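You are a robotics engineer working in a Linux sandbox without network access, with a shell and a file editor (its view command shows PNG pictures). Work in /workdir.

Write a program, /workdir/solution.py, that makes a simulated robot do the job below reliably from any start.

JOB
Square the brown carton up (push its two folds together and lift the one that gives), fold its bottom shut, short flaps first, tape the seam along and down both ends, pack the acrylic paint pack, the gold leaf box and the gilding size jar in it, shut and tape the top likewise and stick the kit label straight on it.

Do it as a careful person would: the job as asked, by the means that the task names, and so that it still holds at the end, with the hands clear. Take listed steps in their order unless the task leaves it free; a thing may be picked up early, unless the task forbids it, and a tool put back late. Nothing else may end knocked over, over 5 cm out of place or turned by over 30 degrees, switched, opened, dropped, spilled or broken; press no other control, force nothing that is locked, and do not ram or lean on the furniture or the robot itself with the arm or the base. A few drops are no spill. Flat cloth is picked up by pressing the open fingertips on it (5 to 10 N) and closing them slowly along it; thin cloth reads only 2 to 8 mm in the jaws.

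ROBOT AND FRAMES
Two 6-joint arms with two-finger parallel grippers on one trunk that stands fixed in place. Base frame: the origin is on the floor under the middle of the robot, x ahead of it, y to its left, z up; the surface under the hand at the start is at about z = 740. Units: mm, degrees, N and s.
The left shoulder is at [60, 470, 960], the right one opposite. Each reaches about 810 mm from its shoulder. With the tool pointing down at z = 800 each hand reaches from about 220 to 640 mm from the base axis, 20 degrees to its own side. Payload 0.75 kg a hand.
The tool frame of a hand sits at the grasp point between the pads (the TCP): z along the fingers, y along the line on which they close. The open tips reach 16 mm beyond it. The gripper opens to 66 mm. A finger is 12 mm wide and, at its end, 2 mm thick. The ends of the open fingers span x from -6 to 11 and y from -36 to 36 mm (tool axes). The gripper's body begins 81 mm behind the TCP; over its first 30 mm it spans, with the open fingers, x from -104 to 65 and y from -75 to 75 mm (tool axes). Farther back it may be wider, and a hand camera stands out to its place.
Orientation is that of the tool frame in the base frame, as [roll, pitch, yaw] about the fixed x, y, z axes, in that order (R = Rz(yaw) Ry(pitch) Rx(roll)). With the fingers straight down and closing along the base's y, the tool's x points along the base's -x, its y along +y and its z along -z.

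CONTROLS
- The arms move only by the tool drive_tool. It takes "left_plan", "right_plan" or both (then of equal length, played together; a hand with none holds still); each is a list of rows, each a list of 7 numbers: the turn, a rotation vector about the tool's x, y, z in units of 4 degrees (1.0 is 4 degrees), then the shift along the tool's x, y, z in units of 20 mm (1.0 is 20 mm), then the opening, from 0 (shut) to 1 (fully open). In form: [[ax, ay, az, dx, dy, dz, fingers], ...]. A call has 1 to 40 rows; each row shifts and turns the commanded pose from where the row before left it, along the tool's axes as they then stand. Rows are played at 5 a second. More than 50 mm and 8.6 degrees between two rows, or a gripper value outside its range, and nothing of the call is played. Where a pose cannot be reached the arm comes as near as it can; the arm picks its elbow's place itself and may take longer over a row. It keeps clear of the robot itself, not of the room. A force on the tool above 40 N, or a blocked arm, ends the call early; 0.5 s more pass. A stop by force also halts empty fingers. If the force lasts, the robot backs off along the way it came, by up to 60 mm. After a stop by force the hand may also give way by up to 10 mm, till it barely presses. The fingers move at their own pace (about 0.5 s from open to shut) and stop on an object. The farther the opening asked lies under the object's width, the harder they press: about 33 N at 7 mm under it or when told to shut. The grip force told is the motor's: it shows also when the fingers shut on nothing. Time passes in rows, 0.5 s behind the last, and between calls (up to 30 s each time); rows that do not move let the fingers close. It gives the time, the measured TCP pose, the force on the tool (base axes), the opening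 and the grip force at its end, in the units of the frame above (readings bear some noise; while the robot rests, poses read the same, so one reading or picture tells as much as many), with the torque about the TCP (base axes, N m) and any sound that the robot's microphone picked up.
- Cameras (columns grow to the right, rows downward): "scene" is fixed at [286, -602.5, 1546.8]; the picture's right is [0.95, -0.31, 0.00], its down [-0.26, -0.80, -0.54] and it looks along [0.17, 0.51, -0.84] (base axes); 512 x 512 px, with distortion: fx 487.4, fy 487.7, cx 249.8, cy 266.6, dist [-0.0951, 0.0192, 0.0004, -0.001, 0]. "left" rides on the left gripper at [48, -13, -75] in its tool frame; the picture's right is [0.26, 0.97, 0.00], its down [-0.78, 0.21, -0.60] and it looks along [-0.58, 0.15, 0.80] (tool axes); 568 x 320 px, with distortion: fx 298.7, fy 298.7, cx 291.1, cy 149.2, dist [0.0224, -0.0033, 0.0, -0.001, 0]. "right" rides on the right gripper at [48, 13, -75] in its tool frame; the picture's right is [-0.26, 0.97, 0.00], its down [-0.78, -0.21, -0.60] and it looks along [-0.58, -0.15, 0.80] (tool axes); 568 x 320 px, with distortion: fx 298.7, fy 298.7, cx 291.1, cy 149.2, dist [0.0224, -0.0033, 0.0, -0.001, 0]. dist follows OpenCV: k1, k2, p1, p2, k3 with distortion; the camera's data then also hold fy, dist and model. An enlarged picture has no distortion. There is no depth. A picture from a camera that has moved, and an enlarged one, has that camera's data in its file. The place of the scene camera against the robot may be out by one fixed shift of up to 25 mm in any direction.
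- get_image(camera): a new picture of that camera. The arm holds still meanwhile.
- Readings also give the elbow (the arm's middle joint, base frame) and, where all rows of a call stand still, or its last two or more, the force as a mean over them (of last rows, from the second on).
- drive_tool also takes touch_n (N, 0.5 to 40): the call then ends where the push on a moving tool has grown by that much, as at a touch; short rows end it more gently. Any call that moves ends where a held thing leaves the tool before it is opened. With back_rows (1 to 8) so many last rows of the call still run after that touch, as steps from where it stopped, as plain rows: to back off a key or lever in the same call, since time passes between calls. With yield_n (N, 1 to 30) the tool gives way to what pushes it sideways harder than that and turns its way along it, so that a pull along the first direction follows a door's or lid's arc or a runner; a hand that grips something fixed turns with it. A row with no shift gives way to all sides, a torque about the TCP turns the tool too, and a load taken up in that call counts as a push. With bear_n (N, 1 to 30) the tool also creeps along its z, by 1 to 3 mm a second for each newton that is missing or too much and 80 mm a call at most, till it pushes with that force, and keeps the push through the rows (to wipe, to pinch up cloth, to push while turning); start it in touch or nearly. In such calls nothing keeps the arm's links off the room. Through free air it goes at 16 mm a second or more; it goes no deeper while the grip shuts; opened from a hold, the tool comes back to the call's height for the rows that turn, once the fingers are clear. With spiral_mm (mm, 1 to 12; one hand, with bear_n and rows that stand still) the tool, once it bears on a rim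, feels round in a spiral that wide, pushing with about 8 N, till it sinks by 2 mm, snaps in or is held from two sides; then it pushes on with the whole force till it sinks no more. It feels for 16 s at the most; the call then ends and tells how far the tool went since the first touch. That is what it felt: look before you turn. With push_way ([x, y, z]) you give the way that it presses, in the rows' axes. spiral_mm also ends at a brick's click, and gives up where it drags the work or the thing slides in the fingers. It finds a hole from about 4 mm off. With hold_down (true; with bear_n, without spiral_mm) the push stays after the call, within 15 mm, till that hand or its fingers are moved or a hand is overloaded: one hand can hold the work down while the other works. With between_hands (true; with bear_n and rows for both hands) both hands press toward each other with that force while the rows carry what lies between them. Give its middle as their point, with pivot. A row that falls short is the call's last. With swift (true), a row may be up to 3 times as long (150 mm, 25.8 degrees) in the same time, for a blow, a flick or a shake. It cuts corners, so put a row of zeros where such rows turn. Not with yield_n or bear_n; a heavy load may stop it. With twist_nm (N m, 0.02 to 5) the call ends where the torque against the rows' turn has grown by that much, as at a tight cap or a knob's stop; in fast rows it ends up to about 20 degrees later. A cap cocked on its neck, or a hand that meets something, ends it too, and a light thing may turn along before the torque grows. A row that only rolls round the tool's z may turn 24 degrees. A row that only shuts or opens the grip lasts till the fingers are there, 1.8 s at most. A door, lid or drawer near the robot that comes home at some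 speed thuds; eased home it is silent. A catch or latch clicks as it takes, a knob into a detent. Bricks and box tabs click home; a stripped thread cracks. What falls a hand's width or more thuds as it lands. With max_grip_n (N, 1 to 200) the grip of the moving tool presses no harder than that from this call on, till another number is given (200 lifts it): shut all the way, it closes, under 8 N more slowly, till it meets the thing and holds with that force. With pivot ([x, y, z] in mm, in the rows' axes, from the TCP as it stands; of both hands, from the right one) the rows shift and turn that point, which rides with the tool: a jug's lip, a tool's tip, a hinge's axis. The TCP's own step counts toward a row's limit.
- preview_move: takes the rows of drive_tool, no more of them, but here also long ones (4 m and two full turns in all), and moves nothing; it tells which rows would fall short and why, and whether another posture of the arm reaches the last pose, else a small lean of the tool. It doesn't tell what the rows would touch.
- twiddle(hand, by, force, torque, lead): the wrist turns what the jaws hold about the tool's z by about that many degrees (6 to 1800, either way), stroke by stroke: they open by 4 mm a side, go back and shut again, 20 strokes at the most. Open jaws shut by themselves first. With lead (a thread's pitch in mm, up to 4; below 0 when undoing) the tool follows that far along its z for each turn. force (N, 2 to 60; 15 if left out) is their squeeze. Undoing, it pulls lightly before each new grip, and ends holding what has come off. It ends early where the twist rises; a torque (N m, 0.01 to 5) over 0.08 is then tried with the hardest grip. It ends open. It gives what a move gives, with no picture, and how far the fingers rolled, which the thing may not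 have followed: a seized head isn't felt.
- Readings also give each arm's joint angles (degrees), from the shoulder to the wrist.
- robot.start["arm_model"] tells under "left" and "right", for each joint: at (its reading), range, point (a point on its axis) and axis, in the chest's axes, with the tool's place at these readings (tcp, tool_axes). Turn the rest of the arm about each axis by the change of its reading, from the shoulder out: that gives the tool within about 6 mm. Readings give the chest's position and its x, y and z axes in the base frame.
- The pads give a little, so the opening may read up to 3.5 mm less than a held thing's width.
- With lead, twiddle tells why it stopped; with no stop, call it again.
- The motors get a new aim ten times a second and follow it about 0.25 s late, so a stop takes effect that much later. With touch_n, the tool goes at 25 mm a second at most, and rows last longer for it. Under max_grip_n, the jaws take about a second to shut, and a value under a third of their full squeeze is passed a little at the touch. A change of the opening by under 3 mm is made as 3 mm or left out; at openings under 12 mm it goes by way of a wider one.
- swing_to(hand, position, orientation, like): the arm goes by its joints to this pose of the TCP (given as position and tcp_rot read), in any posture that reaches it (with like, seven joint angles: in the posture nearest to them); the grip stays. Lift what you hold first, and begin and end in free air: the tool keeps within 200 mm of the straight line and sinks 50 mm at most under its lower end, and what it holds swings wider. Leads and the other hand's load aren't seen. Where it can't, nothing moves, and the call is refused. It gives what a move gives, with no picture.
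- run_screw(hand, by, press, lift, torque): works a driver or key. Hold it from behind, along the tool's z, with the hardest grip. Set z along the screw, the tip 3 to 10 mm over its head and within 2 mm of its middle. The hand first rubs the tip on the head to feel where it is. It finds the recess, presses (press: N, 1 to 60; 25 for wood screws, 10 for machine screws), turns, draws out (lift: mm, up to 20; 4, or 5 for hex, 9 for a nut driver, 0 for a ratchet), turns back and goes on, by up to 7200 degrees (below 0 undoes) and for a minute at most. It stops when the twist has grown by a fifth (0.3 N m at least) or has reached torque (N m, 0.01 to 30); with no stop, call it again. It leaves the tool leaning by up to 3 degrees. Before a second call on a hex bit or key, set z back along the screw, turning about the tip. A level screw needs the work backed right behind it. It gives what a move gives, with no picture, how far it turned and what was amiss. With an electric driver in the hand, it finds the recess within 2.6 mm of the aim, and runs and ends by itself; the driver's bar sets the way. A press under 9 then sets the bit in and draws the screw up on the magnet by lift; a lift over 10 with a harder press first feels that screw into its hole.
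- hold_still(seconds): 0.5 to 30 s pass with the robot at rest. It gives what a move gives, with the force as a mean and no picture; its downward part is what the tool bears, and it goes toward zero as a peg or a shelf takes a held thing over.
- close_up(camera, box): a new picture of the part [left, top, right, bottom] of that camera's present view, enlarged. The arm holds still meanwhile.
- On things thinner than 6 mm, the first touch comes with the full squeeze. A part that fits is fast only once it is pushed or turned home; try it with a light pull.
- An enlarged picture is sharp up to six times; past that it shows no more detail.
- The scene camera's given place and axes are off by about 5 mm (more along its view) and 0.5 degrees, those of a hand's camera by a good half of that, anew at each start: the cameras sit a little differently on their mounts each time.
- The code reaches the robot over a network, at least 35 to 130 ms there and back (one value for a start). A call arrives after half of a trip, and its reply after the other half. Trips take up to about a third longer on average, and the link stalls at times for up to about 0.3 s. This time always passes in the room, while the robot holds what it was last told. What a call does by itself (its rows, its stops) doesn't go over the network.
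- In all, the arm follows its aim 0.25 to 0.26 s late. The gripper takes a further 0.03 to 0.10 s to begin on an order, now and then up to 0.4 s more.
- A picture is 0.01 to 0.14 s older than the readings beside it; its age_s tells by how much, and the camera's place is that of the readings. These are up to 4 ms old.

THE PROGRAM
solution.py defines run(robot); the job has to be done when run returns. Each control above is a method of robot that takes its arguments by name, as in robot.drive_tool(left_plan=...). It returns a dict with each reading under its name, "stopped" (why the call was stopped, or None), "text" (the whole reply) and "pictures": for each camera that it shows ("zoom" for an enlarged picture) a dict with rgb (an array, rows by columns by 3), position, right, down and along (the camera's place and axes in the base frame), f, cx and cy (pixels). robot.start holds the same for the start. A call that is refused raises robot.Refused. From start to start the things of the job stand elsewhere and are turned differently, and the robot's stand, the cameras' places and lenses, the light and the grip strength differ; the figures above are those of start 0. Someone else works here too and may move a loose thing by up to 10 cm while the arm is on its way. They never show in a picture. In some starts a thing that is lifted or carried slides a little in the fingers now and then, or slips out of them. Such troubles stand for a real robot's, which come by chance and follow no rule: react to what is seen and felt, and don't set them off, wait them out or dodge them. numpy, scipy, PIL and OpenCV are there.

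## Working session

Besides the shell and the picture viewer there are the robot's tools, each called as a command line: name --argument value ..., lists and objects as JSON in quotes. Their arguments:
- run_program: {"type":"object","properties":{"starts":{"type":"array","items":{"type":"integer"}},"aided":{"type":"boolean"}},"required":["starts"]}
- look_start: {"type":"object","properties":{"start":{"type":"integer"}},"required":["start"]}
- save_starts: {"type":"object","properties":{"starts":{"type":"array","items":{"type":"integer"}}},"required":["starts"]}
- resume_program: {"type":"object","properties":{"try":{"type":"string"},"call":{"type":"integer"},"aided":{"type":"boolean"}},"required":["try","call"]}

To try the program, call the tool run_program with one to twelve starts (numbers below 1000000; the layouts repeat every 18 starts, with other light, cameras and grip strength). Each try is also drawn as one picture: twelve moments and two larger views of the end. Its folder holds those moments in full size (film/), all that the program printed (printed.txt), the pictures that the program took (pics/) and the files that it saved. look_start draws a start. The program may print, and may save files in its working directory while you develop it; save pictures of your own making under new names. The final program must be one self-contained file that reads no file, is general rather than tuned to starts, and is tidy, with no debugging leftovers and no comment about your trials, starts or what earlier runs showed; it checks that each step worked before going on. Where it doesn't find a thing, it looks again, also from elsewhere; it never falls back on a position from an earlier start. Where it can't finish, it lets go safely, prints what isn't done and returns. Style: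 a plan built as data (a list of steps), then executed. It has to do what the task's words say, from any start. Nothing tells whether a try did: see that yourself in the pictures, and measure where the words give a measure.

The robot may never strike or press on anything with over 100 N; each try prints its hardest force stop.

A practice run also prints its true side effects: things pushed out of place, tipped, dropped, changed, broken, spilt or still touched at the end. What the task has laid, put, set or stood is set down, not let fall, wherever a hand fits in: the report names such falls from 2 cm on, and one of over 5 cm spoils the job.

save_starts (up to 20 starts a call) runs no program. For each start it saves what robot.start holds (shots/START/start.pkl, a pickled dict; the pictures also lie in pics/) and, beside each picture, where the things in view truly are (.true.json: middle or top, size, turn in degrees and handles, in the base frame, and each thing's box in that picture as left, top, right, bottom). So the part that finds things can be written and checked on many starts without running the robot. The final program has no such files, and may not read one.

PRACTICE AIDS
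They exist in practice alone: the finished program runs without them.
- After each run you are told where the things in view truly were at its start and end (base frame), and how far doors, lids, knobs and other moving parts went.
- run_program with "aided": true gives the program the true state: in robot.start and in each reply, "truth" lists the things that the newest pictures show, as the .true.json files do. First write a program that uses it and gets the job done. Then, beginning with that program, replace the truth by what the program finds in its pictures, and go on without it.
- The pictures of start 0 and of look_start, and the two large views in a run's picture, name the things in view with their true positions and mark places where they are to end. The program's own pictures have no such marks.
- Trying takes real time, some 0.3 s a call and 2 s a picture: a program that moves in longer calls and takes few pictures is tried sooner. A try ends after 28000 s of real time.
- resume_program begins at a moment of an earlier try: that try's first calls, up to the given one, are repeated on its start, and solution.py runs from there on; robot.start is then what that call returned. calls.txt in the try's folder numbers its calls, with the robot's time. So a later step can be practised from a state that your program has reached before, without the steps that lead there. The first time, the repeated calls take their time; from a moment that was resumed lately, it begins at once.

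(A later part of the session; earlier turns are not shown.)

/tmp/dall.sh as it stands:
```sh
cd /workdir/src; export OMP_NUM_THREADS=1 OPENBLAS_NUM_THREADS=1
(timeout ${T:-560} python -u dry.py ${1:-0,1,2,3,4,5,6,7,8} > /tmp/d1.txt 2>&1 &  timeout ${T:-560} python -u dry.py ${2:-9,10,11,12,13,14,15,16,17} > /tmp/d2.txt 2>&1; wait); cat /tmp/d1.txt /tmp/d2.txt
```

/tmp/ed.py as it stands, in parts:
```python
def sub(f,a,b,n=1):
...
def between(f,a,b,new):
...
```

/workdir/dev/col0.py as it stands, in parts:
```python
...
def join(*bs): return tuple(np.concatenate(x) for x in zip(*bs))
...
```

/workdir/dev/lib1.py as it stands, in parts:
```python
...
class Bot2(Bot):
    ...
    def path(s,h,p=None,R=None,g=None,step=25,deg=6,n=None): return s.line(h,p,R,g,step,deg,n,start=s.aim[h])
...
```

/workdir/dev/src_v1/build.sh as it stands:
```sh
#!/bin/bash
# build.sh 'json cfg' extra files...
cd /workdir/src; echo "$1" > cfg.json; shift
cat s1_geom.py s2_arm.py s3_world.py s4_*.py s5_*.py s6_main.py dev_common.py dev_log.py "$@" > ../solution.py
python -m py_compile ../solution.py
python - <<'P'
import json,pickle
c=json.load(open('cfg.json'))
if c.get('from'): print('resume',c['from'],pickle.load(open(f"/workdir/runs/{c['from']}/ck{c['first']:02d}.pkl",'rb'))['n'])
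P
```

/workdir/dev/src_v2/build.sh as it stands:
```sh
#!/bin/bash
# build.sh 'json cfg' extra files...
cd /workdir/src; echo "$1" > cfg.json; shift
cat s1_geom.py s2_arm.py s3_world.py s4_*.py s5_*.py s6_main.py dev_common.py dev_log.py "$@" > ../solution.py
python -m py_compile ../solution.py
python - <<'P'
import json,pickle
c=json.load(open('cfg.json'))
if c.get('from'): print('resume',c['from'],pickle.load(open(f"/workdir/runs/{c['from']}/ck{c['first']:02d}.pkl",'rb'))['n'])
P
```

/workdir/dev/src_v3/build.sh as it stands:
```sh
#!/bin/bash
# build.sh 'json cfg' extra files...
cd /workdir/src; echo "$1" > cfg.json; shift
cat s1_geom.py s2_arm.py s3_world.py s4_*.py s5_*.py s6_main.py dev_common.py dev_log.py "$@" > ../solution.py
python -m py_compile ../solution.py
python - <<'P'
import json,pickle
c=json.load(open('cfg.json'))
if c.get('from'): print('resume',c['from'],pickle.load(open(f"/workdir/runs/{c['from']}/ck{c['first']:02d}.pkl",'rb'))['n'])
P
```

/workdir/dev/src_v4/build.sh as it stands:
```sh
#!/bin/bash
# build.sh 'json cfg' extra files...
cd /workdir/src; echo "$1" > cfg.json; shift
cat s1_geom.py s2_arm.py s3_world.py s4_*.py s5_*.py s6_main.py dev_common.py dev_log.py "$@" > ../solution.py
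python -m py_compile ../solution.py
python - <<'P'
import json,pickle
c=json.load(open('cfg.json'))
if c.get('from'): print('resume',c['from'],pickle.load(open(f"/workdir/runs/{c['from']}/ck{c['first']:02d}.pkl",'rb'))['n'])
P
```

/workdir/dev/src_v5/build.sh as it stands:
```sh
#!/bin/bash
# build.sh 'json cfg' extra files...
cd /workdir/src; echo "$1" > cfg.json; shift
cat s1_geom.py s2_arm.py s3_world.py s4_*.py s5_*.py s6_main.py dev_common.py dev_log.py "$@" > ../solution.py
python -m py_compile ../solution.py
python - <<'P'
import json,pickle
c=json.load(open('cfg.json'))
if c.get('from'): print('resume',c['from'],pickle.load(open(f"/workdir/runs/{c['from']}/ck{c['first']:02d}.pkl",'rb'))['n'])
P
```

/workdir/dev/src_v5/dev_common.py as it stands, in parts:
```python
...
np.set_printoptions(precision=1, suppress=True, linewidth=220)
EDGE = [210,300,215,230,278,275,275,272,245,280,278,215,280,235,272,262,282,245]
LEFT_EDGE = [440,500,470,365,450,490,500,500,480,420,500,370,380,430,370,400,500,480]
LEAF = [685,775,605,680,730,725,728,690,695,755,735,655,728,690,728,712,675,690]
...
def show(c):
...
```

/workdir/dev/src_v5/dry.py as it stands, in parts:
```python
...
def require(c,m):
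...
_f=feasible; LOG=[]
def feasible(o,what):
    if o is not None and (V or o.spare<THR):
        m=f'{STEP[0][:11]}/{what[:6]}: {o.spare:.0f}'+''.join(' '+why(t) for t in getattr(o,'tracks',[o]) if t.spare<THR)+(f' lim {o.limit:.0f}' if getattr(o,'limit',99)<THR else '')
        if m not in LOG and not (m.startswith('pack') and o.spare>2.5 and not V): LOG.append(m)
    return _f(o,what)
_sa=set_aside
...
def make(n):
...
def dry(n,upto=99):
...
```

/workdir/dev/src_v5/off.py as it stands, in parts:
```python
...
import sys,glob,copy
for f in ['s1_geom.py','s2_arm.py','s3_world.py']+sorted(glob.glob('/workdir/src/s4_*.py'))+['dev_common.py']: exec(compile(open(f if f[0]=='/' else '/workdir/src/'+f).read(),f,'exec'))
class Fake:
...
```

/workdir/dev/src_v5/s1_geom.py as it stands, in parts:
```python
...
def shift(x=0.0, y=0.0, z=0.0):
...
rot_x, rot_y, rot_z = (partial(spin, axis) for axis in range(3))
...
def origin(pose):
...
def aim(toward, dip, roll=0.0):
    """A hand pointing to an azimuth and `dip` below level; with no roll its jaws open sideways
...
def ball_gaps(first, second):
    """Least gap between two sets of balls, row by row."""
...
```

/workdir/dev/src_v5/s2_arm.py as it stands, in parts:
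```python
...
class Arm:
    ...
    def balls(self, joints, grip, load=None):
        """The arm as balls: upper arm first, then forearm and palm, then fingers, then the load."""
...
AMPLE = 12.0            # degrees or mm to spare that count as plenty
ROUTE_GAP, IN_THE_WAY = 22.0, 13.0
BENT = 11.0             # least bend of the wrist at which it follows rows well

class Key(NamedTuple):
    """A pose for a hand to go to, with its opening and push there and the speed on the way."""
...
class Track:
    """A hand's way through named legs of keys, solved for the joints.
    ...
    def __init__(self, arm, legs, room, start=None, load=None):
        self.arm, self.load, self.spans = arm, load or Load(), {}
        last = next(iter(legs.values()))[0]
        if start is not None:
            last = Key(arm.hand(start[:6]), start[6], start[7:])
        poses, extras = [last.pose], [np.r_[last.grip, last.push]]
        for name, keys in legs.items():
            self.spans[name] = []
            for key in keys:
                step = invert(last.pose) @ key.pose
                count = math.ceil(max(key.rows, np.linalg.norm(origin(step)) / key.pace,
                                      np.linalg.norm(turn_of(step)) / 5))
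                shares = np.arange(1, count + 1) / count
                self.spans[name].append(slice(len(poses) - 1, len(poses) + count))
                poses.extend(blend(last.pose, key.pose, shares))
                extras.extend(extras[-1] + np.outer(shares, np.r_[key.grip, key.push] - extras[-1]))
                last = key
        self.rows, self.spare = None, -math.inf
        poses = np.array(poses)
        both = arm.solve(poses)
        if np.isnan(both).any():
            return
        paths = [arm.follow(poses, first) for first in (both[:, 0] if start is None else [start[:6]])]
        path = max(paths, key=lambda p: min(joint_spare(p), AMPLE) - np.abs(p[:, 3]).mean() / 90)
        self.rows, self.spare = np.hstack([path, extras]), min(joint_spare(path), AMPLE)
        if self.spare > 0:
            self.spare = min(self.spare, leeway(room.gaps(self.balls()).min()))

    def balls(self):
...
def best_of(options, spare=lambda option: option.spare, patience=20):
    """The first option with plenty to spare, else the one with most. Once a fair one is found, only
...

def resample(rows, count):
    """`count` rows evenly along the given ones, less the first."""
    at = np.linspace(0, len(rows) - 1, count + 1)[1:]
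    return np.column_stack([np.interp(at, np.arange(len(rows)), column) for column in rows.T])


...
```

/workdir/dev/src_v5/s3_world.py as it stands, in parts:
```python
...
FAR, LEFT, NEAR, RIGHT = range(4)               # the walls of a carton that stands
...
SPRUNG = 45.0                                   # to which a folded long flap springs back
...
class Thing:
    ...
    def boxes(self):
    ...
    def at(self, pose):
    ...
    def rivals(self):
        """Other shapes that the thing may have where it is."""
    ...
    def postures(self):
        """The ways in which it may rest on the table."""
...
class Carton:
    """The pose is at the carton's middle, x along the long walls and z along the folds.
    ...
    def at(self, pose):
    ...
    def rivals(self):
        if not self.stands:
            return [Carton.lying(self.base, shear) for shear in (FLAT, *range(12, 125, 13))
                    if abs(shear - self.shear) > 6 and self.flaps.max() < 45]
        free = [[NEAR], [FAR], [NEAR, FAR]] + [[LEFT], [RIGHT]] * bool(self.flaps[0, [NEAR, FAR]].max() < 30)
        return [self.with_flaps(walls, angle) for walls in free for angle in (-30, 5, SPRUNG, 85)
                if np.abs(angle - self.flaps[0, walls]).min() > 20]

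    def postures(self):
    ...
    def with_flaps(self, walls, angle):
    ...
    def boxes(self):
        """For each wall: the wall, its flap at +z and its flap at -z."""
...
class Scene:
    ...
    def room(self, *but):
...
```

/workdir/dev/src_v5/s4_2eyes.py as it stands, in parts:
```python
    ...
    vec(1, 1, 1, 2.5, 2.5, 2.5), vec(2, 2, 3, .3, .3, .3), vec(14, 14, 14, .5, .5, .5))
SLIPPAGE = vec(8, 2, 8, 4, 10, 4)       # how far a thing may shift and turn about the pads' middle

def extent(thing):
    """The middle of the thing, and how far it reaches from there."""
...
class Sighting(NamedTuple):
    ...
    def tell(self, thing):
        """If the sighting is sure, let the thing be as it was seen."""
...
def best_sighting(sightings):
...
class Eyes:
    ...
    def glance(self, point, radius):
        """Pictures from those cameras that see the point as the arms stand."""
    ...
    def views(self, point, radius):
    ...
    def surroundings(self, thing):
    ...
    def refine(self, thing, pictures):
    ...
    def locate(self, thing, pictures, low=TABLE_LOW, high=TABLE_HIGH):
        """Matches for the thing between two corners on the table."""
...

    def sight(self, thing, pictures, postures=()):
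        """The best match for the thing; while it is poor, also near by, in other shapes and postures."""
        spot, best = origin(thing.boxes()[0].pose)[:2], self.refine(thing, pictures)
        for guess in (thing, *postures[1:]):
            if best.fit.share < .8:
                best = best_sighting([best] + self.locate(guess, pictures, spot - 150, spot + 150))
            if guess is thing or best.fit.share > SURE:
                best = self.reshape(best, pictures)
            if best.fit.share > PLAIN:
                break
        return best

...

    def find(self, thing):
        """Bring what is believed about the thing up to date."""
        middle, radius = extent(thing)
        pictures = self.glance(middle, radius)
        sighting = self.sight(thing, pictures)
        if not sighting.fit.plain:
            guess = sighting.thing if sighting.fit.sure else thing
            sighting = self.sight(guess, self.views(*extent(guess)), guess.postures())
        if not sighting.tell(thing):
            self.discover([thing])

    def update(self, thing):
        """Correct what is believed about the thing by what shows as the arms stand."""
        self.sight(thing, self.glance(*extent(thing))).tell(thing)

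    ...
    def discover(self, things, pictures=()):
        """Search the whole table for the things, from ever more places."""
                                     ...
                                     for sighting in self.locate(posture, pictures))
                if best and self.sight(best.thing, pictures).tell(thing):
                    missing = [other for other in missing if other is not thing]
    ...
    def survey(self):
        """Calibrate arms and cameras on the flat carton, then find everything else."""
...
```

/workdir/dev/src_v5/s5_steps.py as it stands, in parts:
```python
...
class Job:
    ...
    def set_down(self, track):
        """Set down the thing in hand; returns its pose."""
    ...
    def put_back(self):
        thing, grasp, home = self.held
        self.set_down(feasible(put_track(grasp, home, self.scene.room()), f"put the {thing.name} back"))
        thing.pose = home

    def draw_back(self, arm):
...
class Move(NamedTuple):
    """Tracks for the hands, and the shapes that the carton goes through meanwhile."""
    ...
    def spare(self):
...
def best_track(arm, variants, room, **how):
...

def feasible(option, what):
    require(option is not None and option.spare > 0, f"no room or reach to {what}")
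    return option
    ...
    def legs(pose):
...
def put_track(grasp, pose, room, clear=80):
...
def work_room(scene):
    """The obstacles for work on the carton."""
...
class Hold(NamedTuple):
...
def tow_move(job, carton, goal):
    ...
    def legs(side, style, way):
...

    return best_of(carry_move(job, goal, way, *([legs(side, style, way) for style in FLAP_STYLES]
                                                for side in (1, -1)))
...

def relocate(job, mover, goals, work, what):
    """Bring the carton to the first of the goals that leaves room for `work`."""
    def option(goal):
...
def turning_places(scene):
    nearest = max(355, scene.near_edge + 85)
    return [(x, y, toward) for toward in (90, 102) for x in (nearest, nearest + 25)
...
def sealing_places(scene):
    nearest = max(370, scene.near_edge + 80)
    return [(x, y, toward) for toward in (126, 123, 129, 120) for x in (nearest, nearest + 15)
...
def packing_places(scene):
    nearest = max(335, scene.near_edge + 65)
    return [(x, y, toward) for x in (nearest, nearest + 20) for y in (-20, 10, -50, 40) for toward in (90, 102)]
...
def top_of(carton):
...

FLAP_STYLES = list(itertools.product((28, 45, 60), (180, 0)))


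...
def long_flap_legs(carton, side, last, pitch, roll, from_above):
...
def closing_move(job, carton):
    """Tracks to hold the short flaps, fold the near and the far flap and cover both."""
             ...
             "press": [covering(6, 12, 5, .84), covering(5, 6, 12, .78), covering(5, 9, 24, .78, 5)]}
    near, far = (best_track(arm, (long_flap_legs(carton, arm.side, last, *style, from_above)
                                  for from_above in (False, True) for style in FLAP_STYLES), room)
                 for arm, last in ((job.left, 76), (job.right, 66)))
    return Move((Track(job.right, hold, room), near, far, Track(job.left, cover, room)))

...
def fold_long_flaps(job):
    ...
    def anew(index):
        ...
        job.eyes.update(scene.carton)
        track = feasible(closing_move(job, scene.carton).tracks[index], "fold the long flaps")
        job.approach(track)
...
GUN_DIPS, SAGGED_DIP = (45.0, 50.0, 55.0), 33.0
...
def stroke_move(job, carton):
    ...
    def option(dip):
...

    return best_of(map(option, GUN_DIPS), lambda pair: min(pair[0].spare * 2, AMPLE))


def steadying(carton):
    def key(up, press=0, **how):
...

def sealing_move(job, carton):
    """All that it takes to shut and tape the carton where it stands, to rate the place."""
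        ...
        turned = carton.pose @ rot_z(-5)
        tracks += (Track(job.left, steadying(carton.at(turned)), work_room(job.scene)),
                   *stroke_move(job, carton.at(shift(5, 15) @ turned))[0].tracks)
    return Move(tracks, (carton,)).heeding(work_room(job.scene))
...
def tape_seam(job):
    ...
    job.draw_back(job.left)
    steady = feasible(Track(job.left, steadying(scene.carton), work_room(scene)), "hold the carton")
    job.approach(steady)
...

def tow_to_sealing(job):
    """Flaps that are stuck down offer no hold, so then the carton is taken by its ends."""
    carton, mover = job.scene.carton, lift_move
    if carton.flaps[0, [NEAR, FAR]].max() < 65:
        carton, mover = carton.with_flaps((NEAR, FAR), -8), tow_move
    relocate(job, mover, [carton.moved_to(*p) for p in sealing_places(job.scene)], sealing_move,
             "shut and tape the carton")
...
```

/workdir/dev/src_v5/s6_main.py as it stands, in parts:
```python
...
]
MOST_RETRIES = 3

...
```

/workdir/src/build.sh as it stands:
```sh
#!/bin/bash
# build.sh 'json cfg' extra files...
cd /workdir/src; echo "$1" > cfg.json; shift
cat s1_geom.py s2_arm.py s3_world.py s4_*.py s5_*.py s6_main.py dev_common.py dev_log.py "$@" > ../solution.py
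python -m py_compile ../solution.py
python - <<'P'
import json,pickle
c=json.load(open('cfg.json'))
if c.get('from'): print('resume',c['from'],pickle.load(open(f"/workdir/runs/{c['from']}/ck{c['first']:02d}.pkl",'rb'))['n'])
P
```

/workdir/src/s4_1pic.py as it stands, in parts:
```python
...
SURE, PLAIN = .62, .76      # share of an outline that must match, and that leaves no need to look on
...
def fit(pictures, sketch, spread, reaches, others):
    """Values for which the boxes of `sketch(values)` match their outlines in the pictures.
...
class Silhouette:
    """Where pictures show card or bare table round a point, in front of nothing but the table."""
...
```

```bash
cd /workdir/src; cat > /tmp/e.py <<'E'
exec(open('/tmp/ed.py').read())
between('s4_2eyes.py','    def sight(self','    def find(self','''    def near_by(self, thing, pictures):
        """The best match for the thing in the shape it is believed to have."""
        spot, best = origin(thing.boxes()[0].pose)[:2], self.refine(thing, pictures)
        if best.fit.share < .8:
            best = best_sighting([best] + self.locate(thing, pictures, spot - 150, spot + 150))
        return best if best.fit.share > .88 else self.refine(best.thing, pictures)

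    def reshape(self, best, pictures):
        """Try other shapes for as long as they account for more of what the pictures show."""
        middle, radius = extent(best.thing)
        seen = Silhouette(pictures, middle, radius + 90, *self.surroundings(best.thing))

        def misfit(thing):
            return seen.misfit(thing.boxes())

        while best.thing.rivals() and misfit(best.thing) > SLIGHT:
            rival = max((self.refine(shape, pictures) for shape in sorted(best.thing.rivals(), key=misfit)[:10]),
                        key=lambda sighting: sighting.fit.share - misfit(sighting.thing) / 5e3)
            if misfit(rival.thing) > .8 * misfit(best.thing) - SLIGHT / 2:
                break
            best = rival
        return best

    def sight(self, postures, pictures):
        """The best match for a thing in the first of the postures or, while that is poor, in the others."""
        sightings = []
        for guess in postures:
            sighting = self.near_by(guess, pictures)
            if not sightings or sighting.fit.share > SURE:
                sightings.append(self.reshape(sighting, pictures))
            if best_sighting(sightings).fit.share > PLAIN:
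                break
        return best_sighting(sightings)

''')
sub('s4_2eyes.py','sighting = self.sight(thing, pictures)','sighting = self.sight([thing], pictures)')
sub('s4_2eyes.py','sighting = self.sight(guess, self.views(*extent(guess)), guess.postures())','sighting = self.sight(guess.postures(), self.views(*extent(guess)))')
sub('s4_2eyes.py','self.sight(thing, self.glance(*extent(thing))).tell(thing)','self.near_by(thing, self.glance(*extent(thing))).tell(thing)')
sub('s4_2eyes.py','self.sight(best.thing, pictures).tell','self.sight([best.thing], pictures).tell')
sub('s4_2eyes.py','''SLIPPAGE =''','''SLIGHT = 400.0      # area by which a shape may disagree with the pictures
SLIPPAGE =''')
sub('s3_world.py','(-30, 5, SPRUNG, 85)','(-30, 5, SPRUNG, 90)')
sub('s5_steps.py','max(355, scene.near_edge + 85)','max(355, scene.near_edge + 55)')
sub('s5_steps.py','max(370, scene.near_edge + 80)','max(370, scene.near_edge + 62)')
sub('s5_steps.py','max(335, scene.near_edge + 65)','max(335, scene.near_edge + 55)')
sub('s5_steps.py','''FLAP_STYLES = list(itertools.product((28, 45, 60), (180, 0)))
''','''# How steeply a hand takes a flap, and which way up. In folding, a steep hand would bar the other flap.
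TOWING_STYLES = list(itertools.product((28, 45, 60), (180, 0)))
FOLDING_STYLES = list(itertools.product((28, 20, 33), (0, 180)))
''')
sub('s5_steps.py','[legs(side, style, way) for style in FLAP_STYLES]','[legs(side, style, way) for style in TOWING_STYLES]')
sub('s5_steps.py','for style in FLAP_STYLES), room)','for style in FOLDING_STYLES), room)')
between('s5_steps.py','def tow_to_sealing','    relocate(','''def tow_to_sealing(job):
    """While spread flaps bar the carton's ends, it is drawn along by its long flaps."""
    carton, mover = job.scene.carton, lift_move
    if carton.flaps[0, [LEFT, RIGHT]].min() < -12:
        carton, mover = carton.with_flaps((NEAR, FAR), -8), tow_move
''')
sub('s6_main.py','MOST_RETRIES = 3','MOST_RETRIES = 5')
sub('dev_common.py','EDGE = [210,300,215,230,278,275,275,272,245,280,278,215,280,235,272,262,282,245]','EDGE = [225,320,225,225,280,270,275,287,260,295,293,230,295,215,287,277,297,260]')
sub('dev_common.py','LEFT_EDGE = [440,500,470,365,450,490,500,500,480,420,500,370,380,430,370,400,500,480]','LEFT_EDGE = [445,450,495,495,450,550,500,500,480,420,500,370,380,445,370,400,500,480]')
E
python /tmp/e.py; cat > /tmp/a.py <<'E'
import sys; sys.path.insert(0,'/workdir/src'); sys.argv=['x']
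exec(open('/workdir/src/dry.py').read())
job=make(13); job.eyes.survey(); S=job.scene
for it in S.items: it.pose=None
S.feeder.pose=None; S.leaflet.pose=None
for z,fl in ((866.5,0),(792.2,90)):
  print('z',z,' cells: near far cover | steady stroke')
  for x in (370,385,400):
   for y in (-130,-160):
    out=[]
    for az in (108,113,118,123,128,133):
        c=Carton(shift(x,y,z)@rot_z(az),90,np.array([[0,76,0,76],[fl]*4],float)); S.carton=c
        t=closing_move(job,c).tracks
        st=Track(job.left,steadying(c),work_room(S)); sk=stroke_move(job,c)[0]
        out.append(f'{az}:'+' '.join(f'{max(v.spare,-9):2.0f}' for v in t[1:])+'|'+' '.join(f'{max(v.spare,-9):2.0f}' for v in (st,sk)))
    print(x,y,'  '.join(out))
E
cd /workdir/src; export OMP_NUM_THREADS=1; python /tmp/a.py
```

```text
z 866.5  cells: near far cover | steady stroke
370 -130 108:12 12 12|-9 -9  113:12 12 12|11 -9  118:12 12 12|12  4  123:12 12 12|12 11  128:12 12 12|12 12  133:12 -6 12|12 12
370 -160 108:11 12 12|-9 -9  113:10 12 12|-9  8  118:11 12 12|12 12  123:12 12 12|12 12  128:12 12 12|12 12  133:12  6 12|12 12
385 -130 108:12 12 12|-9 -9  113:12 12 12|-9 -9  118:12 12 12|12  4  123:12 12 12|12 12  128:12  6 12|12 12  133:12 -9 12|12 12
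385 -160 108:11 12 12|-9 -9  113:10 12 12|-9  7  118:10 12 12|-2 12  123:12 12 12|12 12  128:12 10 12|12 12  133:12 -9 12|12 12
400 -130 108:12 12 12|-9 -9  113:12 12 12|-9 -9  118:12 12 12|10  3  123:12 12 12|12 12  128:12 -9 12|12 12  133:12 -9 12|12 12
400 -160 108:11 12 12|-9 -9  113: 9 12 12|-9  6  118: 9 12 12|-9 12  123:10 12 12|11 12  128:12 -9 12|12 12  133:12 -9 12|12 12
z 792.2  cells: near far cover | steady stroke
370 -130 108:12 12 12|-6 -9  113:12 12 12| 6 -9  118:12 12 12|12 -0  123:12 12 11|12  7  128:12 12 10|12 11  133: 9  9 11|12 12
370 -160 108:12 12 12|-9 -9  113:12 12 12|-3 -1  118:12 12 12| 7  8  123:11 12 12|12 12  128:12 12 12|12 12  133: 7 12 12|12 12
385 -130 108:12 12 12|-9 -9  113:12 12 12| 2 -9  118:12 12 12|10  1  123:12 12 12|12  7  128:12 10 11|12 12  133:12 -3 12|12 12
385 -160 108:12 12 12|-9 -9  113:12 12 12|-9 -1  118:12 12 12| 3  8  123:12 12 12|10 12  128:10 12 12|12 12  133:12  7 12|12 12
400 -130 108:12 12 12|-9 -9  113:12 12 12|-9 -9  118:12 12 12| 6  2  123:12 12 12|12  7  128:12  5 12|12 12  133:12 -9 12|12 12
400 -160 108:12 12 12|-9 -9  113:12 12 12|-9  0  118:12 12 12|-4  8  123:12 12 12| 7 12  128:12  8 12|12 12  133:12 -9 12|12 12
```

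```bash
cd /workdir/src; cat > /tmp/e.py <<'E'
exec(open('/tmp/ed.py').read())
sub('s2_arm.py','''def resample(rows''','''def first_fair(options, spare=lambda option: option.spare):
    """The first option with a fair amount to spare, else the one with most."""
    return best_of(options, lambda option: min(3 * spare(option), AMPLE))


def resample(rows''')
sub('s2_arm.py','''BENT = 11.0''','''AT_A_PINCH = -2.0       # the least to spare for a move that has to follow on one already made
BENT = 11.0''')
sub('s2_arm.py','''        if self.spare > 0:
            self.spare = min(self.spare, leeway''','''        if self.spare > AT_A_PINCH:
            self.spare = min(self.spare, leeway''')
sub('s5_steps.py','''def feasible(option, what):
    require(option is not None and option.spare > 0, f"no room or reach to {what}")''','''def feasible(option, what, least=0.0):
    require(option is not None and option.spare > least, f"no room or reach to {what}")''')
sub('s5_steps.py','''# How steeply a hand takes a flap, and which way up. In folding, a steep hand would bar the other flap.
TOWING_STYLES = list(itertools.product((28, 45, 60), (180, 0)))
FOLDING_STYLES = list(itertools.product((28, 20, 33), (0, 180)))
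''','''# How steeply a hand takes a flap, and which way up. A steep hand on the near flap would bar the far one.
FLAP_STYLES = list(itertools.product((28, 45, 60), (180, 0)))
NEAR_STYLES = list(itertools.product((28, 20, 33), (0, 180)))
''')
sub('s5_steps.py','TOWING_STYLES]','FLAP_STYLES]')
between('s5_steps.py','    near, far = (best_track(arm, (long_flap_legs','    return Move((Track(job.right, hold','''    near, far = (first_fair(Track(arm, long_flap_legs(carton, arm.side, last, *style, from_above), room)
                            for style in styles for from_above in (False, True))
                 for arm, last, styles in ((job.left, 76, NEAR_STYLES), (job.right, 66, FLAP_STYLES)))
''')
sub('s5_steps.py','.tracks[index], "fold the long flaps")','.tracks[index], "fold the long flaps", AT_A_PINCH)')
sub('s5_steps.py','return best_of(map(option, GUN_DIPS), lambda pair: min(pair[0].spare * 2, AMPLE))','return best_of(map(option, GUN_DIPS), lambda pair: min(2 * pair[0].spare, AMPLE))')
between('s5_steps.py','def steadying(carton)','def sealing_move','''def steadying_track(job, carton):
    """The left hand holds the carton down, off to the side where the gun will pass."""
    def legs(toward, dip):
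        def key(up, press=0, **how):
            return Key(top_of(carton) @ shift(60, -58, up) @ aim(toward, dip), 0, -press * Z, **how)

        return {"near": [key(40), key(30)], "press": [key(9), key(9, 26, rows=5)],
                "leave": [key(9, rows=3), key(40)]}

    return first_fair(Track(job.left, legs(*style), work_room(job.scene))
                      for style in ((122, 37), (130, 37), (138, 39), (140, 46)))


''')
sub('s5_steps.py','''tracks += (Track(job.left, steadying(carton.at(turned)), work_room(job.scene)),
                   *stroke_move(job, carton.at(shift(5, 15) @ turned))[0].tracks)''','''tracks += (steadying_track(job, carton.at(turned)),
                   *stroke_move(job, carton.at(shift(5, 15) @ turned))[0].tracks)''')
sub('s5_steps.py','feasible(Track(job.left, steadying(scene.carton), work_room(scene)), "hold the carton")','feasible(steadying_track(job, scene.carton), "hold the carton", AT_A_PINCH)')
sub('s5_steps.py','''        self.set_down(feasible(put_track(grasp, home, self.scene.room()), f"put the {thing.name} back"))
        thing.pose = home
''','''        tracks = (put_track(grasp, shift(*aside) @ home, self.scene.room())
                  for aside in itertools.product((0, -20, 20), repeat=2))
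        track = first_fair(tracks, lambda each: AMPLE if each.spare > 0 else each.spare)
        pose = self.set_down(feasible(track, f"put the {thing.name} back", AT_A_PINCH))
        thing.pose = shift(*(origin(pose) - origin(home))[:2]) @ home
''')
sub('dry.py','''def feasible(o,what):''','''def feasible(o,what,least=0):''')
sub('dry.py','return _f(o,what)','return _f(o,what,least)')
E
python /tmp/e.py; cat > /tmp/a.py <<'E'
import sys; sys.path.insert(0,'/workdir/src'); sys.argv=['x']
exec(open('/workdir/src/dry.py').read())
job=make(13); job.eyes.survey(); S=job.scene
for it in S.items: it.pose=None
S.feeder.pose=None; S.leaflet.pose=None
for z,fl in ((866.5,0),(792.2,90)):
  print('z',z,' cells: near far cover | steady stroke gap')
  for x in (370,385,400):
   for y in (-130,-160):
    out=[]
    for az in (108,113,118,123,128,133):
        c=Carton(shift(x,y,z)@rot_z(az),90,np.array([[0,76,0,76],[fl]*4],float)); S.carton=c
        t=closing_move(job,c).tracks
        st=steadying_track(job,c); sk=stroke_move(job,c.at(c.pose@rot_z(3)))[0]; g=-99; T=sk.tracks[0]
        if st.rows is not None and T.rows is not None:
            g=ball_gaps(T.balls()[T.spans['finish'][0].start:],st.balls()[st.spans['press'][-1].stop-1][None]).min()
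        out.append(f'{az}:'+' '.join(f'{max(v.spare,-9):2.0f}' for v in t[1:])+'|'+' '.join(f'{max(v.spare,-9):2.0f}' for v in (st,sk))+f' {g:3.0f}')
    print(x,y,'  '.join(out))
E
cd /workdir/src; export OMP_NUM_THREADS=1; python /tmp/a.py
```

```text
z 866.5  cells: near far cover | steady stroke gap
370 -130 108:12 12 12|12 -9 -99  113:12 12 12|11 -9 -99  118:12 12 12|12 12  27  123:12 12 12|12 12  27  128: 5  5 12|12 12  27  133: 8 -9 12|12 12  27
370 -160 108:11 12 12|12 -9 -99  113:10 12 12|12  7  26  118:11 12 12|12 12  27  123:12 12 12|12 12  27  128:12  8 12|12 12  27  133: 7  6 12|12 12  27
385 -130 108:12 12 12|12 -9 -99  113:12 12 12|12 -9 -99  118:12 12 12|12 12  27  123:12 12 12|12 12  27  128:12  2 12|12 12  27  133: 7 -9 12|12 12  27
385 -160 108:11 12 12|-0 -9 -99  113:10 12 12|12  6  12  118:10 12 12|12 12  26  123:12 12 12|12 12  27  128:12 10 12|12 12  27  133: 6 -9 12|12 12  27
400 -130 108:12 12 12|11 -9 -99  113:12 12 12|11 -9 -99  118:12 12 12|10 12  27  123:12 10 12|12 12  27  128:12 -9 12|12 12  27  133: 6 -9 12|12 12  27
400 -160 108:11 12 12|-9 -9 -99  113: 9 12 12|12 12  12  118: 9 12 12|12 12  26  123:10 12 12|11 12  27  128:12 -9 12|12 12  27  133: 4 -9 12|12 12  27
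z 792.2  cells: near far cover | steady stroke gap
370 -130 108:12 12 12| 7 -9 -99  113:11 12 12| 6 -4  27  118:11 12 12|12  3  27  123:12 12 11|12  8  27  128:12  8 10|12 12  27  133: 9  6 11|12 12  27
370 -160 108: 9 12 12| 8 -3  12  113: 8 12 12| 8  4  26  118: 8 12 12| 7  8  27  123:10 12 12|12 12  27  128:12 10 12|12 12  27  133: 7  9 12|12 12  27
385 -130 108:12 12 12|11 -9 -99  113:10 12 12|10 -5  26  118:10 12 12|10  4  27  123:11 11 12|12  8  27  128:12  8 11|12 12  27  133:12 10 12|12 12  27
385 -160 108: 8 12 12| 4 -3  12  113: 7 12 12|11  4  12  118: 7 12 12|11  8  26  123: 8 12 12|10 12  27  128:10  4 12|12 12  27  133:12  4 12|12 12  27
400 -130 108:12 12 12| 7 -9 -99  113:10 12 12| 7 -5  26  118: 9 12 12| 6  5  27  123:10  5 12|12  8  27  128:12  8 12|12 12  27  133:12 -9 12|12 12  27
400 -160 108: 8 12 12|-1 -3  12  113: 6 12 12| 8  4  12  118: 6 12 12| 7  8  26  123: 7  8 12| 7 12  27  128: 9  6 12|12 12  27  133:12  9 12|12 12  27
```

```bash
cd /workdir; ls runs/096_start92/film; python dev/sheet.py a 2 640 runs/096_start92/look_*tape_shows.jpg runs/096_start92/look_*label_skew.jpg runs/096_start90/look_*label_skew.jpg; T=560 /tmp/dall.sh 1,17,11,4,9 2,3,10,12,16 | cut -c1-330
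```

```text
00_0s.png
01_67s.png
02_115s.png
03_191s.png
04_290s.png
05_403s.png
06_511s.png
07_712s.png
08_983s.png
09_1223s.png
10_1430s.png
11_1655s.png
1 ok 77s sim 810s arms -15 (tape the bottom/finishr) [(415, -150, -90)] ['ARMS tape the bot/finishr -15', 'lay it on i/turn t: 5 lim 5', 'ASIDE@lay it on', 'ASIDE@lay it on', 'draw it ove/shut a: 3 lim 3', 'fold the lo/fold t: 5 r:q2=62@near', 'ARMS tape the top/finishr -15']
17 ok 294s sim 830s arms -15 (tape the top/finishr) [(375, -130, -90)] ['lay the fla/square: 1 l:box[-32   0 768]ball14@take lim 5', 'ASIDE@lay the f', 'lay the fla/square: 1 l:box[-32   0 768]ball14@take', 'ARMS tape the bot/finishr -15', 'ASIDE@stand it ', 'draw it ove/shut a: 5 lim 5', 'fold the lo/fold t: 5 r:q2=62@near', 'A
2 ok 137s sim 842s arms -15 (tape the top/finishr) [(335, -110, -90)] ['lay the fla/square: 2 lim 2', 'ASIDE@lay the f', 'ARMS tape the bot/finishr -15', 'lay it on i/turn t: 5 l:table@move lim 5', 'ASIDE@lay it on', 'ASIDE@lay it on', 'draw it ove/shut a: 5 lim 5', 'fold the lo/fold t: 5 r:q2=62@near', 'ARMS tape the top/finish
3 ok 78s sim 838s arms -15 (tape the top/finishr) [(375, -130, -90)] ['lay the fla/square: 5 lim 5', 'ASIDE@lay the f', 'ASIDE@lay the f', 'square the /square: 5 lim 5', 'ARMS tape the bot/finishr -15', 'draw it ove/shut a: 5 lim 5', 'fold the lo/fold t: 5 r:q2=62@near', 'ARMS tape the top/finishr -15']
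10 ok 59s sim 813s arms -15 (tape the top/finishr) [(408, -120, -90)] ['lay the fla/square: 5 lim 5', 'ASIDE@lay the f', 'ARMS tape the bot/finishr -15', 'draw it ove/shut a: 5 lim 5', 'fold the lo/fold t: 5 r:q2=62@near', 'ARMS tape the top/finishr -15']
12 ok 115s sim 875s arms -15 (tape the bottom/finishr) [(390, -180, -90)] ['lay the fla/square: 5 lim 5', 'ASIDE@lay the f', 'ARMS tape the bot/finishr -15', 'stand it to/turn t: 5 lim 5', 'ASIDE@stand it ', 'ASIDE@stand it ', 'stand it to/set th: 1 l:box[581  40 777]ball37@in', 'draw it ove/shut a: 5 lim 5', 'fold the lo/fold t
16 ok 53s sim 772s arms -15 (tape the bottom/finishr) [(392, -130, -90)] ['ARMS tape the bot/finishr -15', 'draw it ove/shut a: 5 r:q2=62@leave lim 5', 'draw it ove/shut a: 5 r:q2=62@leave', 'fold the lo/fold t: 5 r:q2=62@near', 'ARMS tape the top/finishr -15']
```

View /workdir/v/a.jpg

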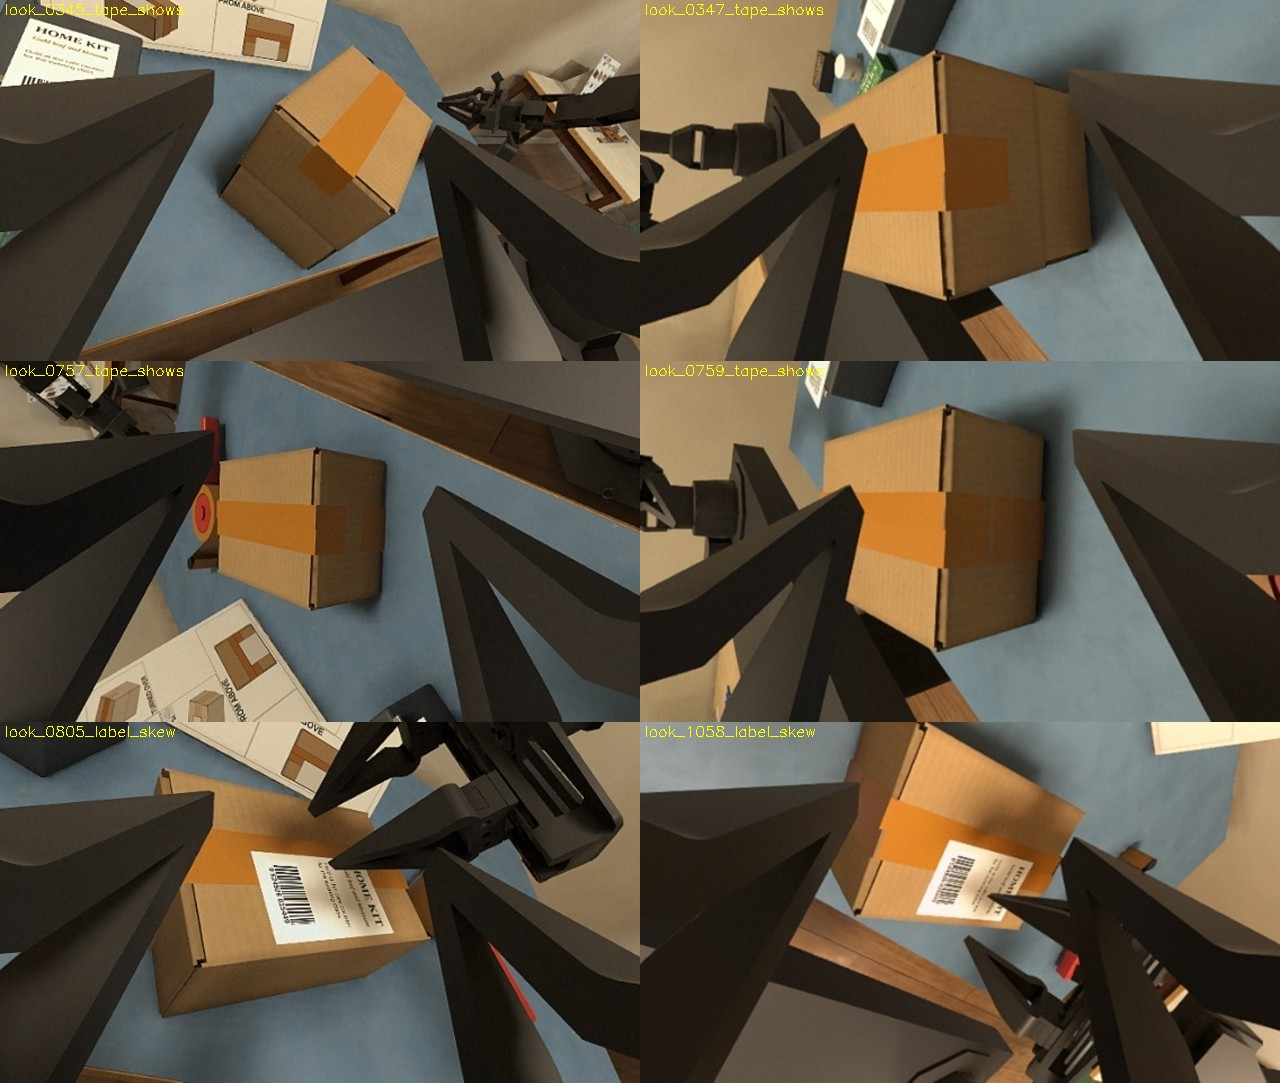

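```bash
cd /workdir; T=570 /tmp/dall.sh 11 4,9,7,8,14,15 | sed "s/'ARMS tape the [a-z]*\/finishr -15',* *//g" | cut -c1-420
```

```text
11 ok 270s sim 845s arms -15 (tape the bottom/finishr) [(375, -90, -102)] ['lay the fla/square: 1 l:q5=-6@move lim 1', 'ASIDE@lay the f', 'ASIDE@lay the f', 'square the /square: 2 lim 2', 'draw it ove/shut a: 5 lim 5', 'fold the lo/fold t: 5 r:q2=62@near', 'stick the l/stick : 5 l:q5=-10@peel']
4 ok 42s sim 828s arms -15 (tape the top/finishr) [(375, -130, -90)] ['lay the fla/square: 5 l:table@move lim 5', 'ASIDE@lay the f', 'ASIDE@lay the f', 'draw it ove/shut a: 5 lim 5', 'fold the lo/fold t: 5 r:q2=62@near', ]
9 ok 43s sim 827s arms -15 (tape the bottom/finishr) [(390, -130, -90)] ['lay the fla/square: 5 l:table@take lim 5', 'ASIDE@lay the f', 'ASIDE@lay the f', 'lay the fla/square: 5 l:q2=62@take', 'draw it ove/shut a: 5 lim 5', 'fold the lo/fold t: 5 r:q2=62@near', 'stick the l/stick : 5 l:q5=-10@peel l:q2=62@lay']
7 ok 76s sim 805s arms -15 (tape the bottom/finishr) [(382, -40, -90)] ['lay the fla/square: 5 lim 5', 'ASIDE@lay the f', 'draw it ove/shut a: 5 lim 5', 'fold the lo/fold t: 5 r:q2=62@near', ]
8 ok 34s sim 830s arms -15 (tape the top/finishr) [(375, -120, -90)] ['lay the fla/square: 5 lim 5', 'ASIDE@lay the f', 'ASIDE@stand it ', 'draw it ove/shut a: 5 lim 5', 'fold the lo/fold t: 5 r:q2=62@near', ]
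14 ok 85s sim 834s arms -15 (tape the top/finishr) [(382, -130, -90)] ['lay the fla/square: 5 l:table@move lim 5', 'ASIDE@lay the f', 'ASIDE@lay the f', 'lay the fla/set th: 4 l:q2=63@in', 'draw it ove/shut a: 5 lim 5', 'fold the lo/fold t: 5 r:q2=62@near', ]
15 ok 89s sim 875s arms -15 (tape the bottom/finishr) [(392, -180, -90)] ['lay the fla/square: 5 lim 5', 'ASIDE@lay the f', 'ASIDE@lay the f', 'ASIDE@stand it ', 'draw it ove/shut a: 5 lim 5', 'fold the lo/fold t: 5 r:q2=62@near', ]
```

```bash
cd /workdir; df -h . | tail -1; du -sh runs; cd src; ./build.sh '{"rec":1,"setbacks":6}'
```

```text
/dev/vda        252G  6.8G   75G   9% /
5.3G	runs
```

run_program --starts '[96,97,98,99,100,101,102,103,104,105,106,107]' --aided true

```text
start 96: the program ran to its end; ended at 1587 s after 801 calls; force stops 0; side effects: none; picture: runs/098_start96/film.png
truly, at the start (base frame, mm): brown carton middle [460.0, -75.0, 742.0], turned -90.0 degrees; acrylic paint pack middle [429.0, 318.0, 754.0], turned 0.0 degrees; brown carton inside top [415.0, -75.0, 818.0], turned -90.0 degrees; gold leaf box middle [557.0, 266.0, 756.0], turned -24.0 degrees; gilding size jar middle [459.0, 165.0, 760.0], turned -56.0 degrees; kit label middle [555.0, 140.0, 815.0], turned -90.0 degrees; brown carton left bottom flap middle [375.0, -45.0, 748.0], turned to 0.0 degrees (shut 90.0, open 0.0); brown carton front bottom flap middle [371.0, -75.0, 742.0], turned to 0.0 degrees (shut 90.0, open 0.0); brown carton back bottom flap middle [371.0, -225.0, 751.0], turned to 0.0 degrees (shut 90.0, open 0.0); brown carton left wall middle [460.0, -45.0, 748.0], turned to 2.0 degrees (shut 90.0, open 0.0); label feeder middle [581.0, 140.0, 777.0], turned -90.0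 degrees; brown carton right bottom flap middle [375.0, -255.0, 744.0], turned to -0.0 degrees (shut 90.0, open 0.0); brown carton back wall middle [460.0, -225.0, 751.0], turned to 178.0 degrees (shut 90.0, open 0.0); brown carton right wall middle [460.0, -255.0, 744.0], turned to 2.0 degrees (shut 90.0, open 0.0); brown carton left top flap middle [545.0, -45.0, 748.0], turned to 0.0 degrees (shut 90.0, open 0.0); brown carton front top flap middle [549.0, -75.0, 742.0], turned to 0.0 degrees (shut 90.0, open 0.0)
truly, at the end (base frame, mm): brown carton middle [429.0, -115.0, 792.0], turned -57.0 degrees; kit label middle [342.0, -174.0, 845.0], turned -147.0 degrees; red tape gun middle [486.0, -460.0, 769.0], turned 17.0 degrees
truly, parts that move: brown carton left bottom flap turns from 90 (shut) to 0 (open) degrees: 0 at the start, 0 to 111.3 on the way, 89.7 at the end; brown carton front bottom flap turns from 90 (shut) to 0 (open) degrees: 0 at the start, 0 to 90.3 on the way, 90 at the end; brown carton back bottom flap turns from 90 (shut) to 0 (open) degrees: 0 at the start, 0 to 90.3 on the way, 90 at the end; brown carton left wall turns from 90 (shut) to 0 (open) degrees: 2 at the start, 2 to 133.2 on the way, 89.8 at the end; brown carton right bottom flap turns from 90 (shut) to 0 (open) degrees: -0 at the start, -0 to 124.4 on the way, 89.7 at the end; brown carton back wall turns from 90 (shut) to 0 (open) degrees: 178 at the start, 46.8 to 178 on the way, 90.2 at the end; brown carton right wall turns from 90 (shut) to 0 (open) degrees: 2 at the start, 2 to 133.2 on the way, 89.8 at the end; brown carton left top flap turns from 90 (shut) to 0 (open) degrees: 0 at the start, -61.6 to 120.2 on the way, 89.9 at the end
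Setback at 'push its folds together and lift the one that gives': the fold does not give
Setback at 'pack the acrylic paint pack': a move was stopped: stopped in row 7 (left hand): the held thing left the tool; the commanded pose is now the measured one
Setback at 'tape the top': it has not worked

start 97: the program ran to its end; ended at 1240 s after 507 calls; force stops 0; side effects: kit carton is still touched; picture: runs/098_start97/film.png
truly, at the start (base frame, mm): brown carton middle [522.0, -16.0, 742.0], turned -97.0 degrees; acrylic paint pack middle [398.0, 305.0, 754.0], turned -95.0 degrees; brown carton inside top [478.0, -11.0, 818.0], turned -97.0 degrees; gold leaf box middle [350.0, 167.0, 756.0], turned -64.0 degrees; gilding size jar middle [547.0, 320.0, 760.0], turned -120.0 degrees; kit label middle [585.0, 182.0, 815.0], turned -67.0 degrees; label feeder middle [609.0, 193.0, 777.0], turned -67.0 degrees; brown carton back bottom flap middle [415.0, -154.0, 751.0], turned to 0.0 degrees (shut 90.0, open 0.0); brown carton front bottom flap middle [434.0, -5.0, 742.0], turned to 0.0 degrees (shut 90.0, open 0.0); brown carton right bottom flap middle [415.0, -184.0, 744.0], turned to -0.0 degrees (shut 90.0, open 0.0); brown carton left bottom flap middle [441.0, 24.0, 748.0], turned to 0.0 degrees (shut 90.0, open 0.0); brown carton back wall middle [503.0, -165.0, 751.0], turned to 178.0 degrees (shut 90.0, open 0.0); brown carton right wall middle [499.0, -195.0, 744.0], turned to 2.0 degrees (shut 90.0, open 0.0); brown carton left wall middle [526.0, 14.0, 748.0], turned to 2.0 degrees (shut 90.0, open 0.0); brown carton left top flap middle [610.0, 3.0, 748.0], turned to 0.0 degrees (shut 90.0, open 0.0); brown carton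 back top flap middle [591.0, -176.0, 751.0], turned to 0.0 degrees (shut 90.0, open 0.0)
truly, at the end (base frame, mm): brown carton middle [221.0, 70.0, 862.0], turned -116.0 degrees; acrylic paint pack middle [398.0, 305.0, 754.0], turned -95.0 degrees; gold leaf box middle [340.0, 511.0, 756.0], turned 0.0 degrees; gilding size jar middle [547.0, 320.0, 760.0], turned -120.0 degrees; kit label middle [585.0, 182.0, 815.0], turned -67.0 degrees; brown carton back bottom flap middle [328.0, 13.0, 940.0], turned to 52.7 degrees (shut 90.0, open 0.0); brown carton left bottom flap middle [318.0, 97.0, 913.0], turned to 88.1 degrees (shut 90.0, open 0.0); brown carton right bottom flap middle [258.0, -27.0, 912.0], turned to 88.2 degrees (shut 90.0, open 0.0); brown carton back wall middle [357.0, -2.0, 867.0], turned to 91.5 degrees (shut 90.0, open 0.0); brown carton left wall middle [337.0, 130.0, 865.0], turned to 88.5 degrees (shut 90.0, open 0.0); brown carton right wall middle [242.0, -62.0, 864.0], turned to 88.5 degrees (shut 90.0, open 0.0); brown carton front bottom flap middle [245.0, 58.0, 938.0], turned to 50.3 degrees (shut 90.0, open 0.0); brown carton back top flap middle [359.0, -2.0, 778.0], turned to 1.4 degrees (shut 90.0, open 0.0); brown carton right top flap middle [245.0, -62.0, 779.0], turned to 1.3 degrees (shut 90.0, open 0.0); brown carton left top flap middle [339.0, 129.0, 780.0], turned to -0.5 degrees (shut 90.0, open 0.0); red tape gun middle [510.0, -384.0, 769.0], turned -6.0 degrees
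truly, parts that move: brown carton back bottom flap turns from 90 (shut) to 0 (open) degrees: 0 at the start, 0 to 90.3 on the way, 52.7 at the end; brown carton front bottom flap turns from 90 (shut) to 0 (open) degrees: 0 at the start, 0 to 87 on the way, 50.3 at the end; brown carton right bottom flap turns from 90 (shut) to 0 (open) degrees: -0 at the start, -0 to 125.2 on the way, 88.2 at the end; brown carton left bottom flap turns from 90 (shut) to 0 (open) degrees: 0 at the start, 0 to 117.7 on the way, 88.1 at the end; brown carton back wall turns from 90 (shut) to 0 (open) degrees: 178 at the start, 49.3 to 178 on the way, 91.5 at the end; brown carton right wall turns from 90 (shut) to 0 (open) degrees: 2 at the start, 2 to 130.7 on the way, 88.5 at the end; brown carton left wall turns from 90 (shut) to 0 (open) degrees: 2 at the start, 2 to 130.7 on the way, 88.5 at the end; brown carton left top flap turns from 90 (shut) to 0 (open) degrees: 0 at the start, -1.3 to 6.8 on the way, -0.5 at the end
Setback at 'push its folds together and lift the one that gives': the fold does not give
Setback at 'push its folds together and lift the one that gives': the fold does not give
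Setback at 'tape the bottom': it has not worked
Setback at 'stand it bottom up': cannot find the carton
Setback at 'stand it bottom up': no room or reach to turn the carton
Setback at 'stand it bottom up': no room or reach to turn the carton
Setback at 'stand it bottom up': no room or reach to turn the carton

start 98: the program did not end by itself; ended at 519 s after 153 calls; force stops 0; side effects: none; picture: runs/098_start98/film.png
truly, at the start (base frame, mm): brown carton middle [460.0, -75.0, 742.0], turned -90.0 degrees; acrylic paint pack middle [429.0, 278.0, 754.0], turned -23.0 degrees; brown carton inside top [415.0, -75.0, 818.0], turned -90.0 degrees; gold leaf box middle [326.0, 116.0, 756.0], turned -108.0 degrees; gilding size jar middle [459.0, 153.0, 760.0], turned -18.0 degrees; kit label middle [555.0, 140.0, 815.0], turned -90.0 degrees; brown carton back bottom flap middle [371.0, -225.0, 751.0], turned to 0.0 degrees (shut 90.0, open 0.0); brown carton front bottom flap middle [371.0, -75.0, 742.0], turned to 0.0 degrees (shut 90.0, open 0.0); brown carton left bottom flap middle [375.0, -45.0, 748.0], turned to 0.0 degrees (shut 90.0, open 0.0); brown carton right bottom flap middle [375.0, -255.0, 744.0], turned to -0.0 degrees (shut 90.0, open 0.0); brown carton back wall middle [460.0, -225.0, 751.0], turned to 178.0 degrees (shut 90.0, open 0.0); brown carton left wall middle [460.0, -45.0, 748.0], turned to 2.0 degrees (shut 90.0, open 0.0); brown carton right wall middle [460.0, -255.0, 744.0], turned to 2.0 degrees (shut 90.0, open 0.0); label feeder middle [581.0, 140.0, 777.0], turned -90.0 degrees; brown carton back top flap middle [549.0, -225.0, 751.0], turned to 0.0 degrees (shut 90.0, open 0.0); brown carton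 left top flap middle [545.0, -45.0, 748.0], turned to 0.0 degrees (shut 90.0, open 0.0)
truly, at the end (base frame, mm): brown carton middle [460.0, -75.0, 742.0], turned -90.0 degrees; acrylic paint pack middle [429.0, 278.0, 754.0], turned -23.0 degrees; brown carton inside top [415.0, -75.0, 818.0], turned -90.0 degrees; gold leaf box middle [326.0, 116.0, 756.0], turned -108.0 degrees; gilding size jar middle [459.0, 153.0, 760.0], turned -18.0 degrees; kit label middle [555.0, 140.0, 815.0], turned -90.0 degrees; brown carton back wall middle [460.0, -225.0, 751.0], turned to 178.0 degrees (shut 90.0, open 0.0); brown carton back top flap middle [549.0, -225.0, 751.0], turned to 0.0 degrees (shut 90.0, open 0.0); brown carton right wall middle [460.0, -255.0, 744.0], turned to 2.0 degrees (shut 90.0, open 0.0); brown carton right top flap middle [545.0, -255.0, 744.0], turned to -0.0 degrees (shut 90.0, open 0.0); brown carton back bottom flap middle [371.0, -225.0, 751.0], turned to 0.0 degrees (shut 90.0, open 0.0); brown carton right bottom flap middle [375.0, -255.0, 744.0], turned to -0.0 degrees (shut 90.0, open 0.0); brown carton left wall middle [460.0, -45.0, 748.0], turned to 2.0 degrees (shut 90.0, open 0.0); brown carton front top flap middle [549.0, -75.0, 742.0], turned to 0.0 degrees (shut 90.0, open 0.0); brown carton left top flap middle [545.0, -45.0, 748.0], turned to 0.0 degrees (shut 90.0, open 0.0); brown carton front bottom flap middle [371.0, -75.0, 742.0], turned to 0.0 degrees (shut 90.0, open 0.0)
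truly, parts that move: brown carton back bottom flap turns from 90 (shut) to 0 (open) degrees: 0 at the start, 0 to 0 on the way, 0 at the end; brown carton front bottom flap turns from 90 (shut) to 0 (open) degrees: 0 at the start, 0 to 0 on the way, 0 at the end; brown carton left bottom flap turns from 90 (shut) to 0 (open) degrees: 0 at the start, 0 to 0 on the way, 0 at the end; brown carton right bottom flap turns from 90 (shut) to 0 (open) degrees: -0 at the start, -0 to -0 on the way, -0 at the end; brown carton back wall turns from 90 (shut) to 0 (open) degrees: 178 at the start, 178 to 178 on the way, 178 at the end; brown carton left wall turns from 90 (shut) to 0 (open) degrees: 2 at the start, 2 to 2 on the way, 2 at the end; brown carton right wall turns from 90 (shut) to 0 (open) degrees: 2 at the start, 2 to 2 on the way, 2 at the end; brown carton back top flap turns from 90 (shut) to 0 (open) degrees: 0 at the start, 0 to 0 on the way, 0 at the end
Setback at 'find the things': cannot find the gold leaf box

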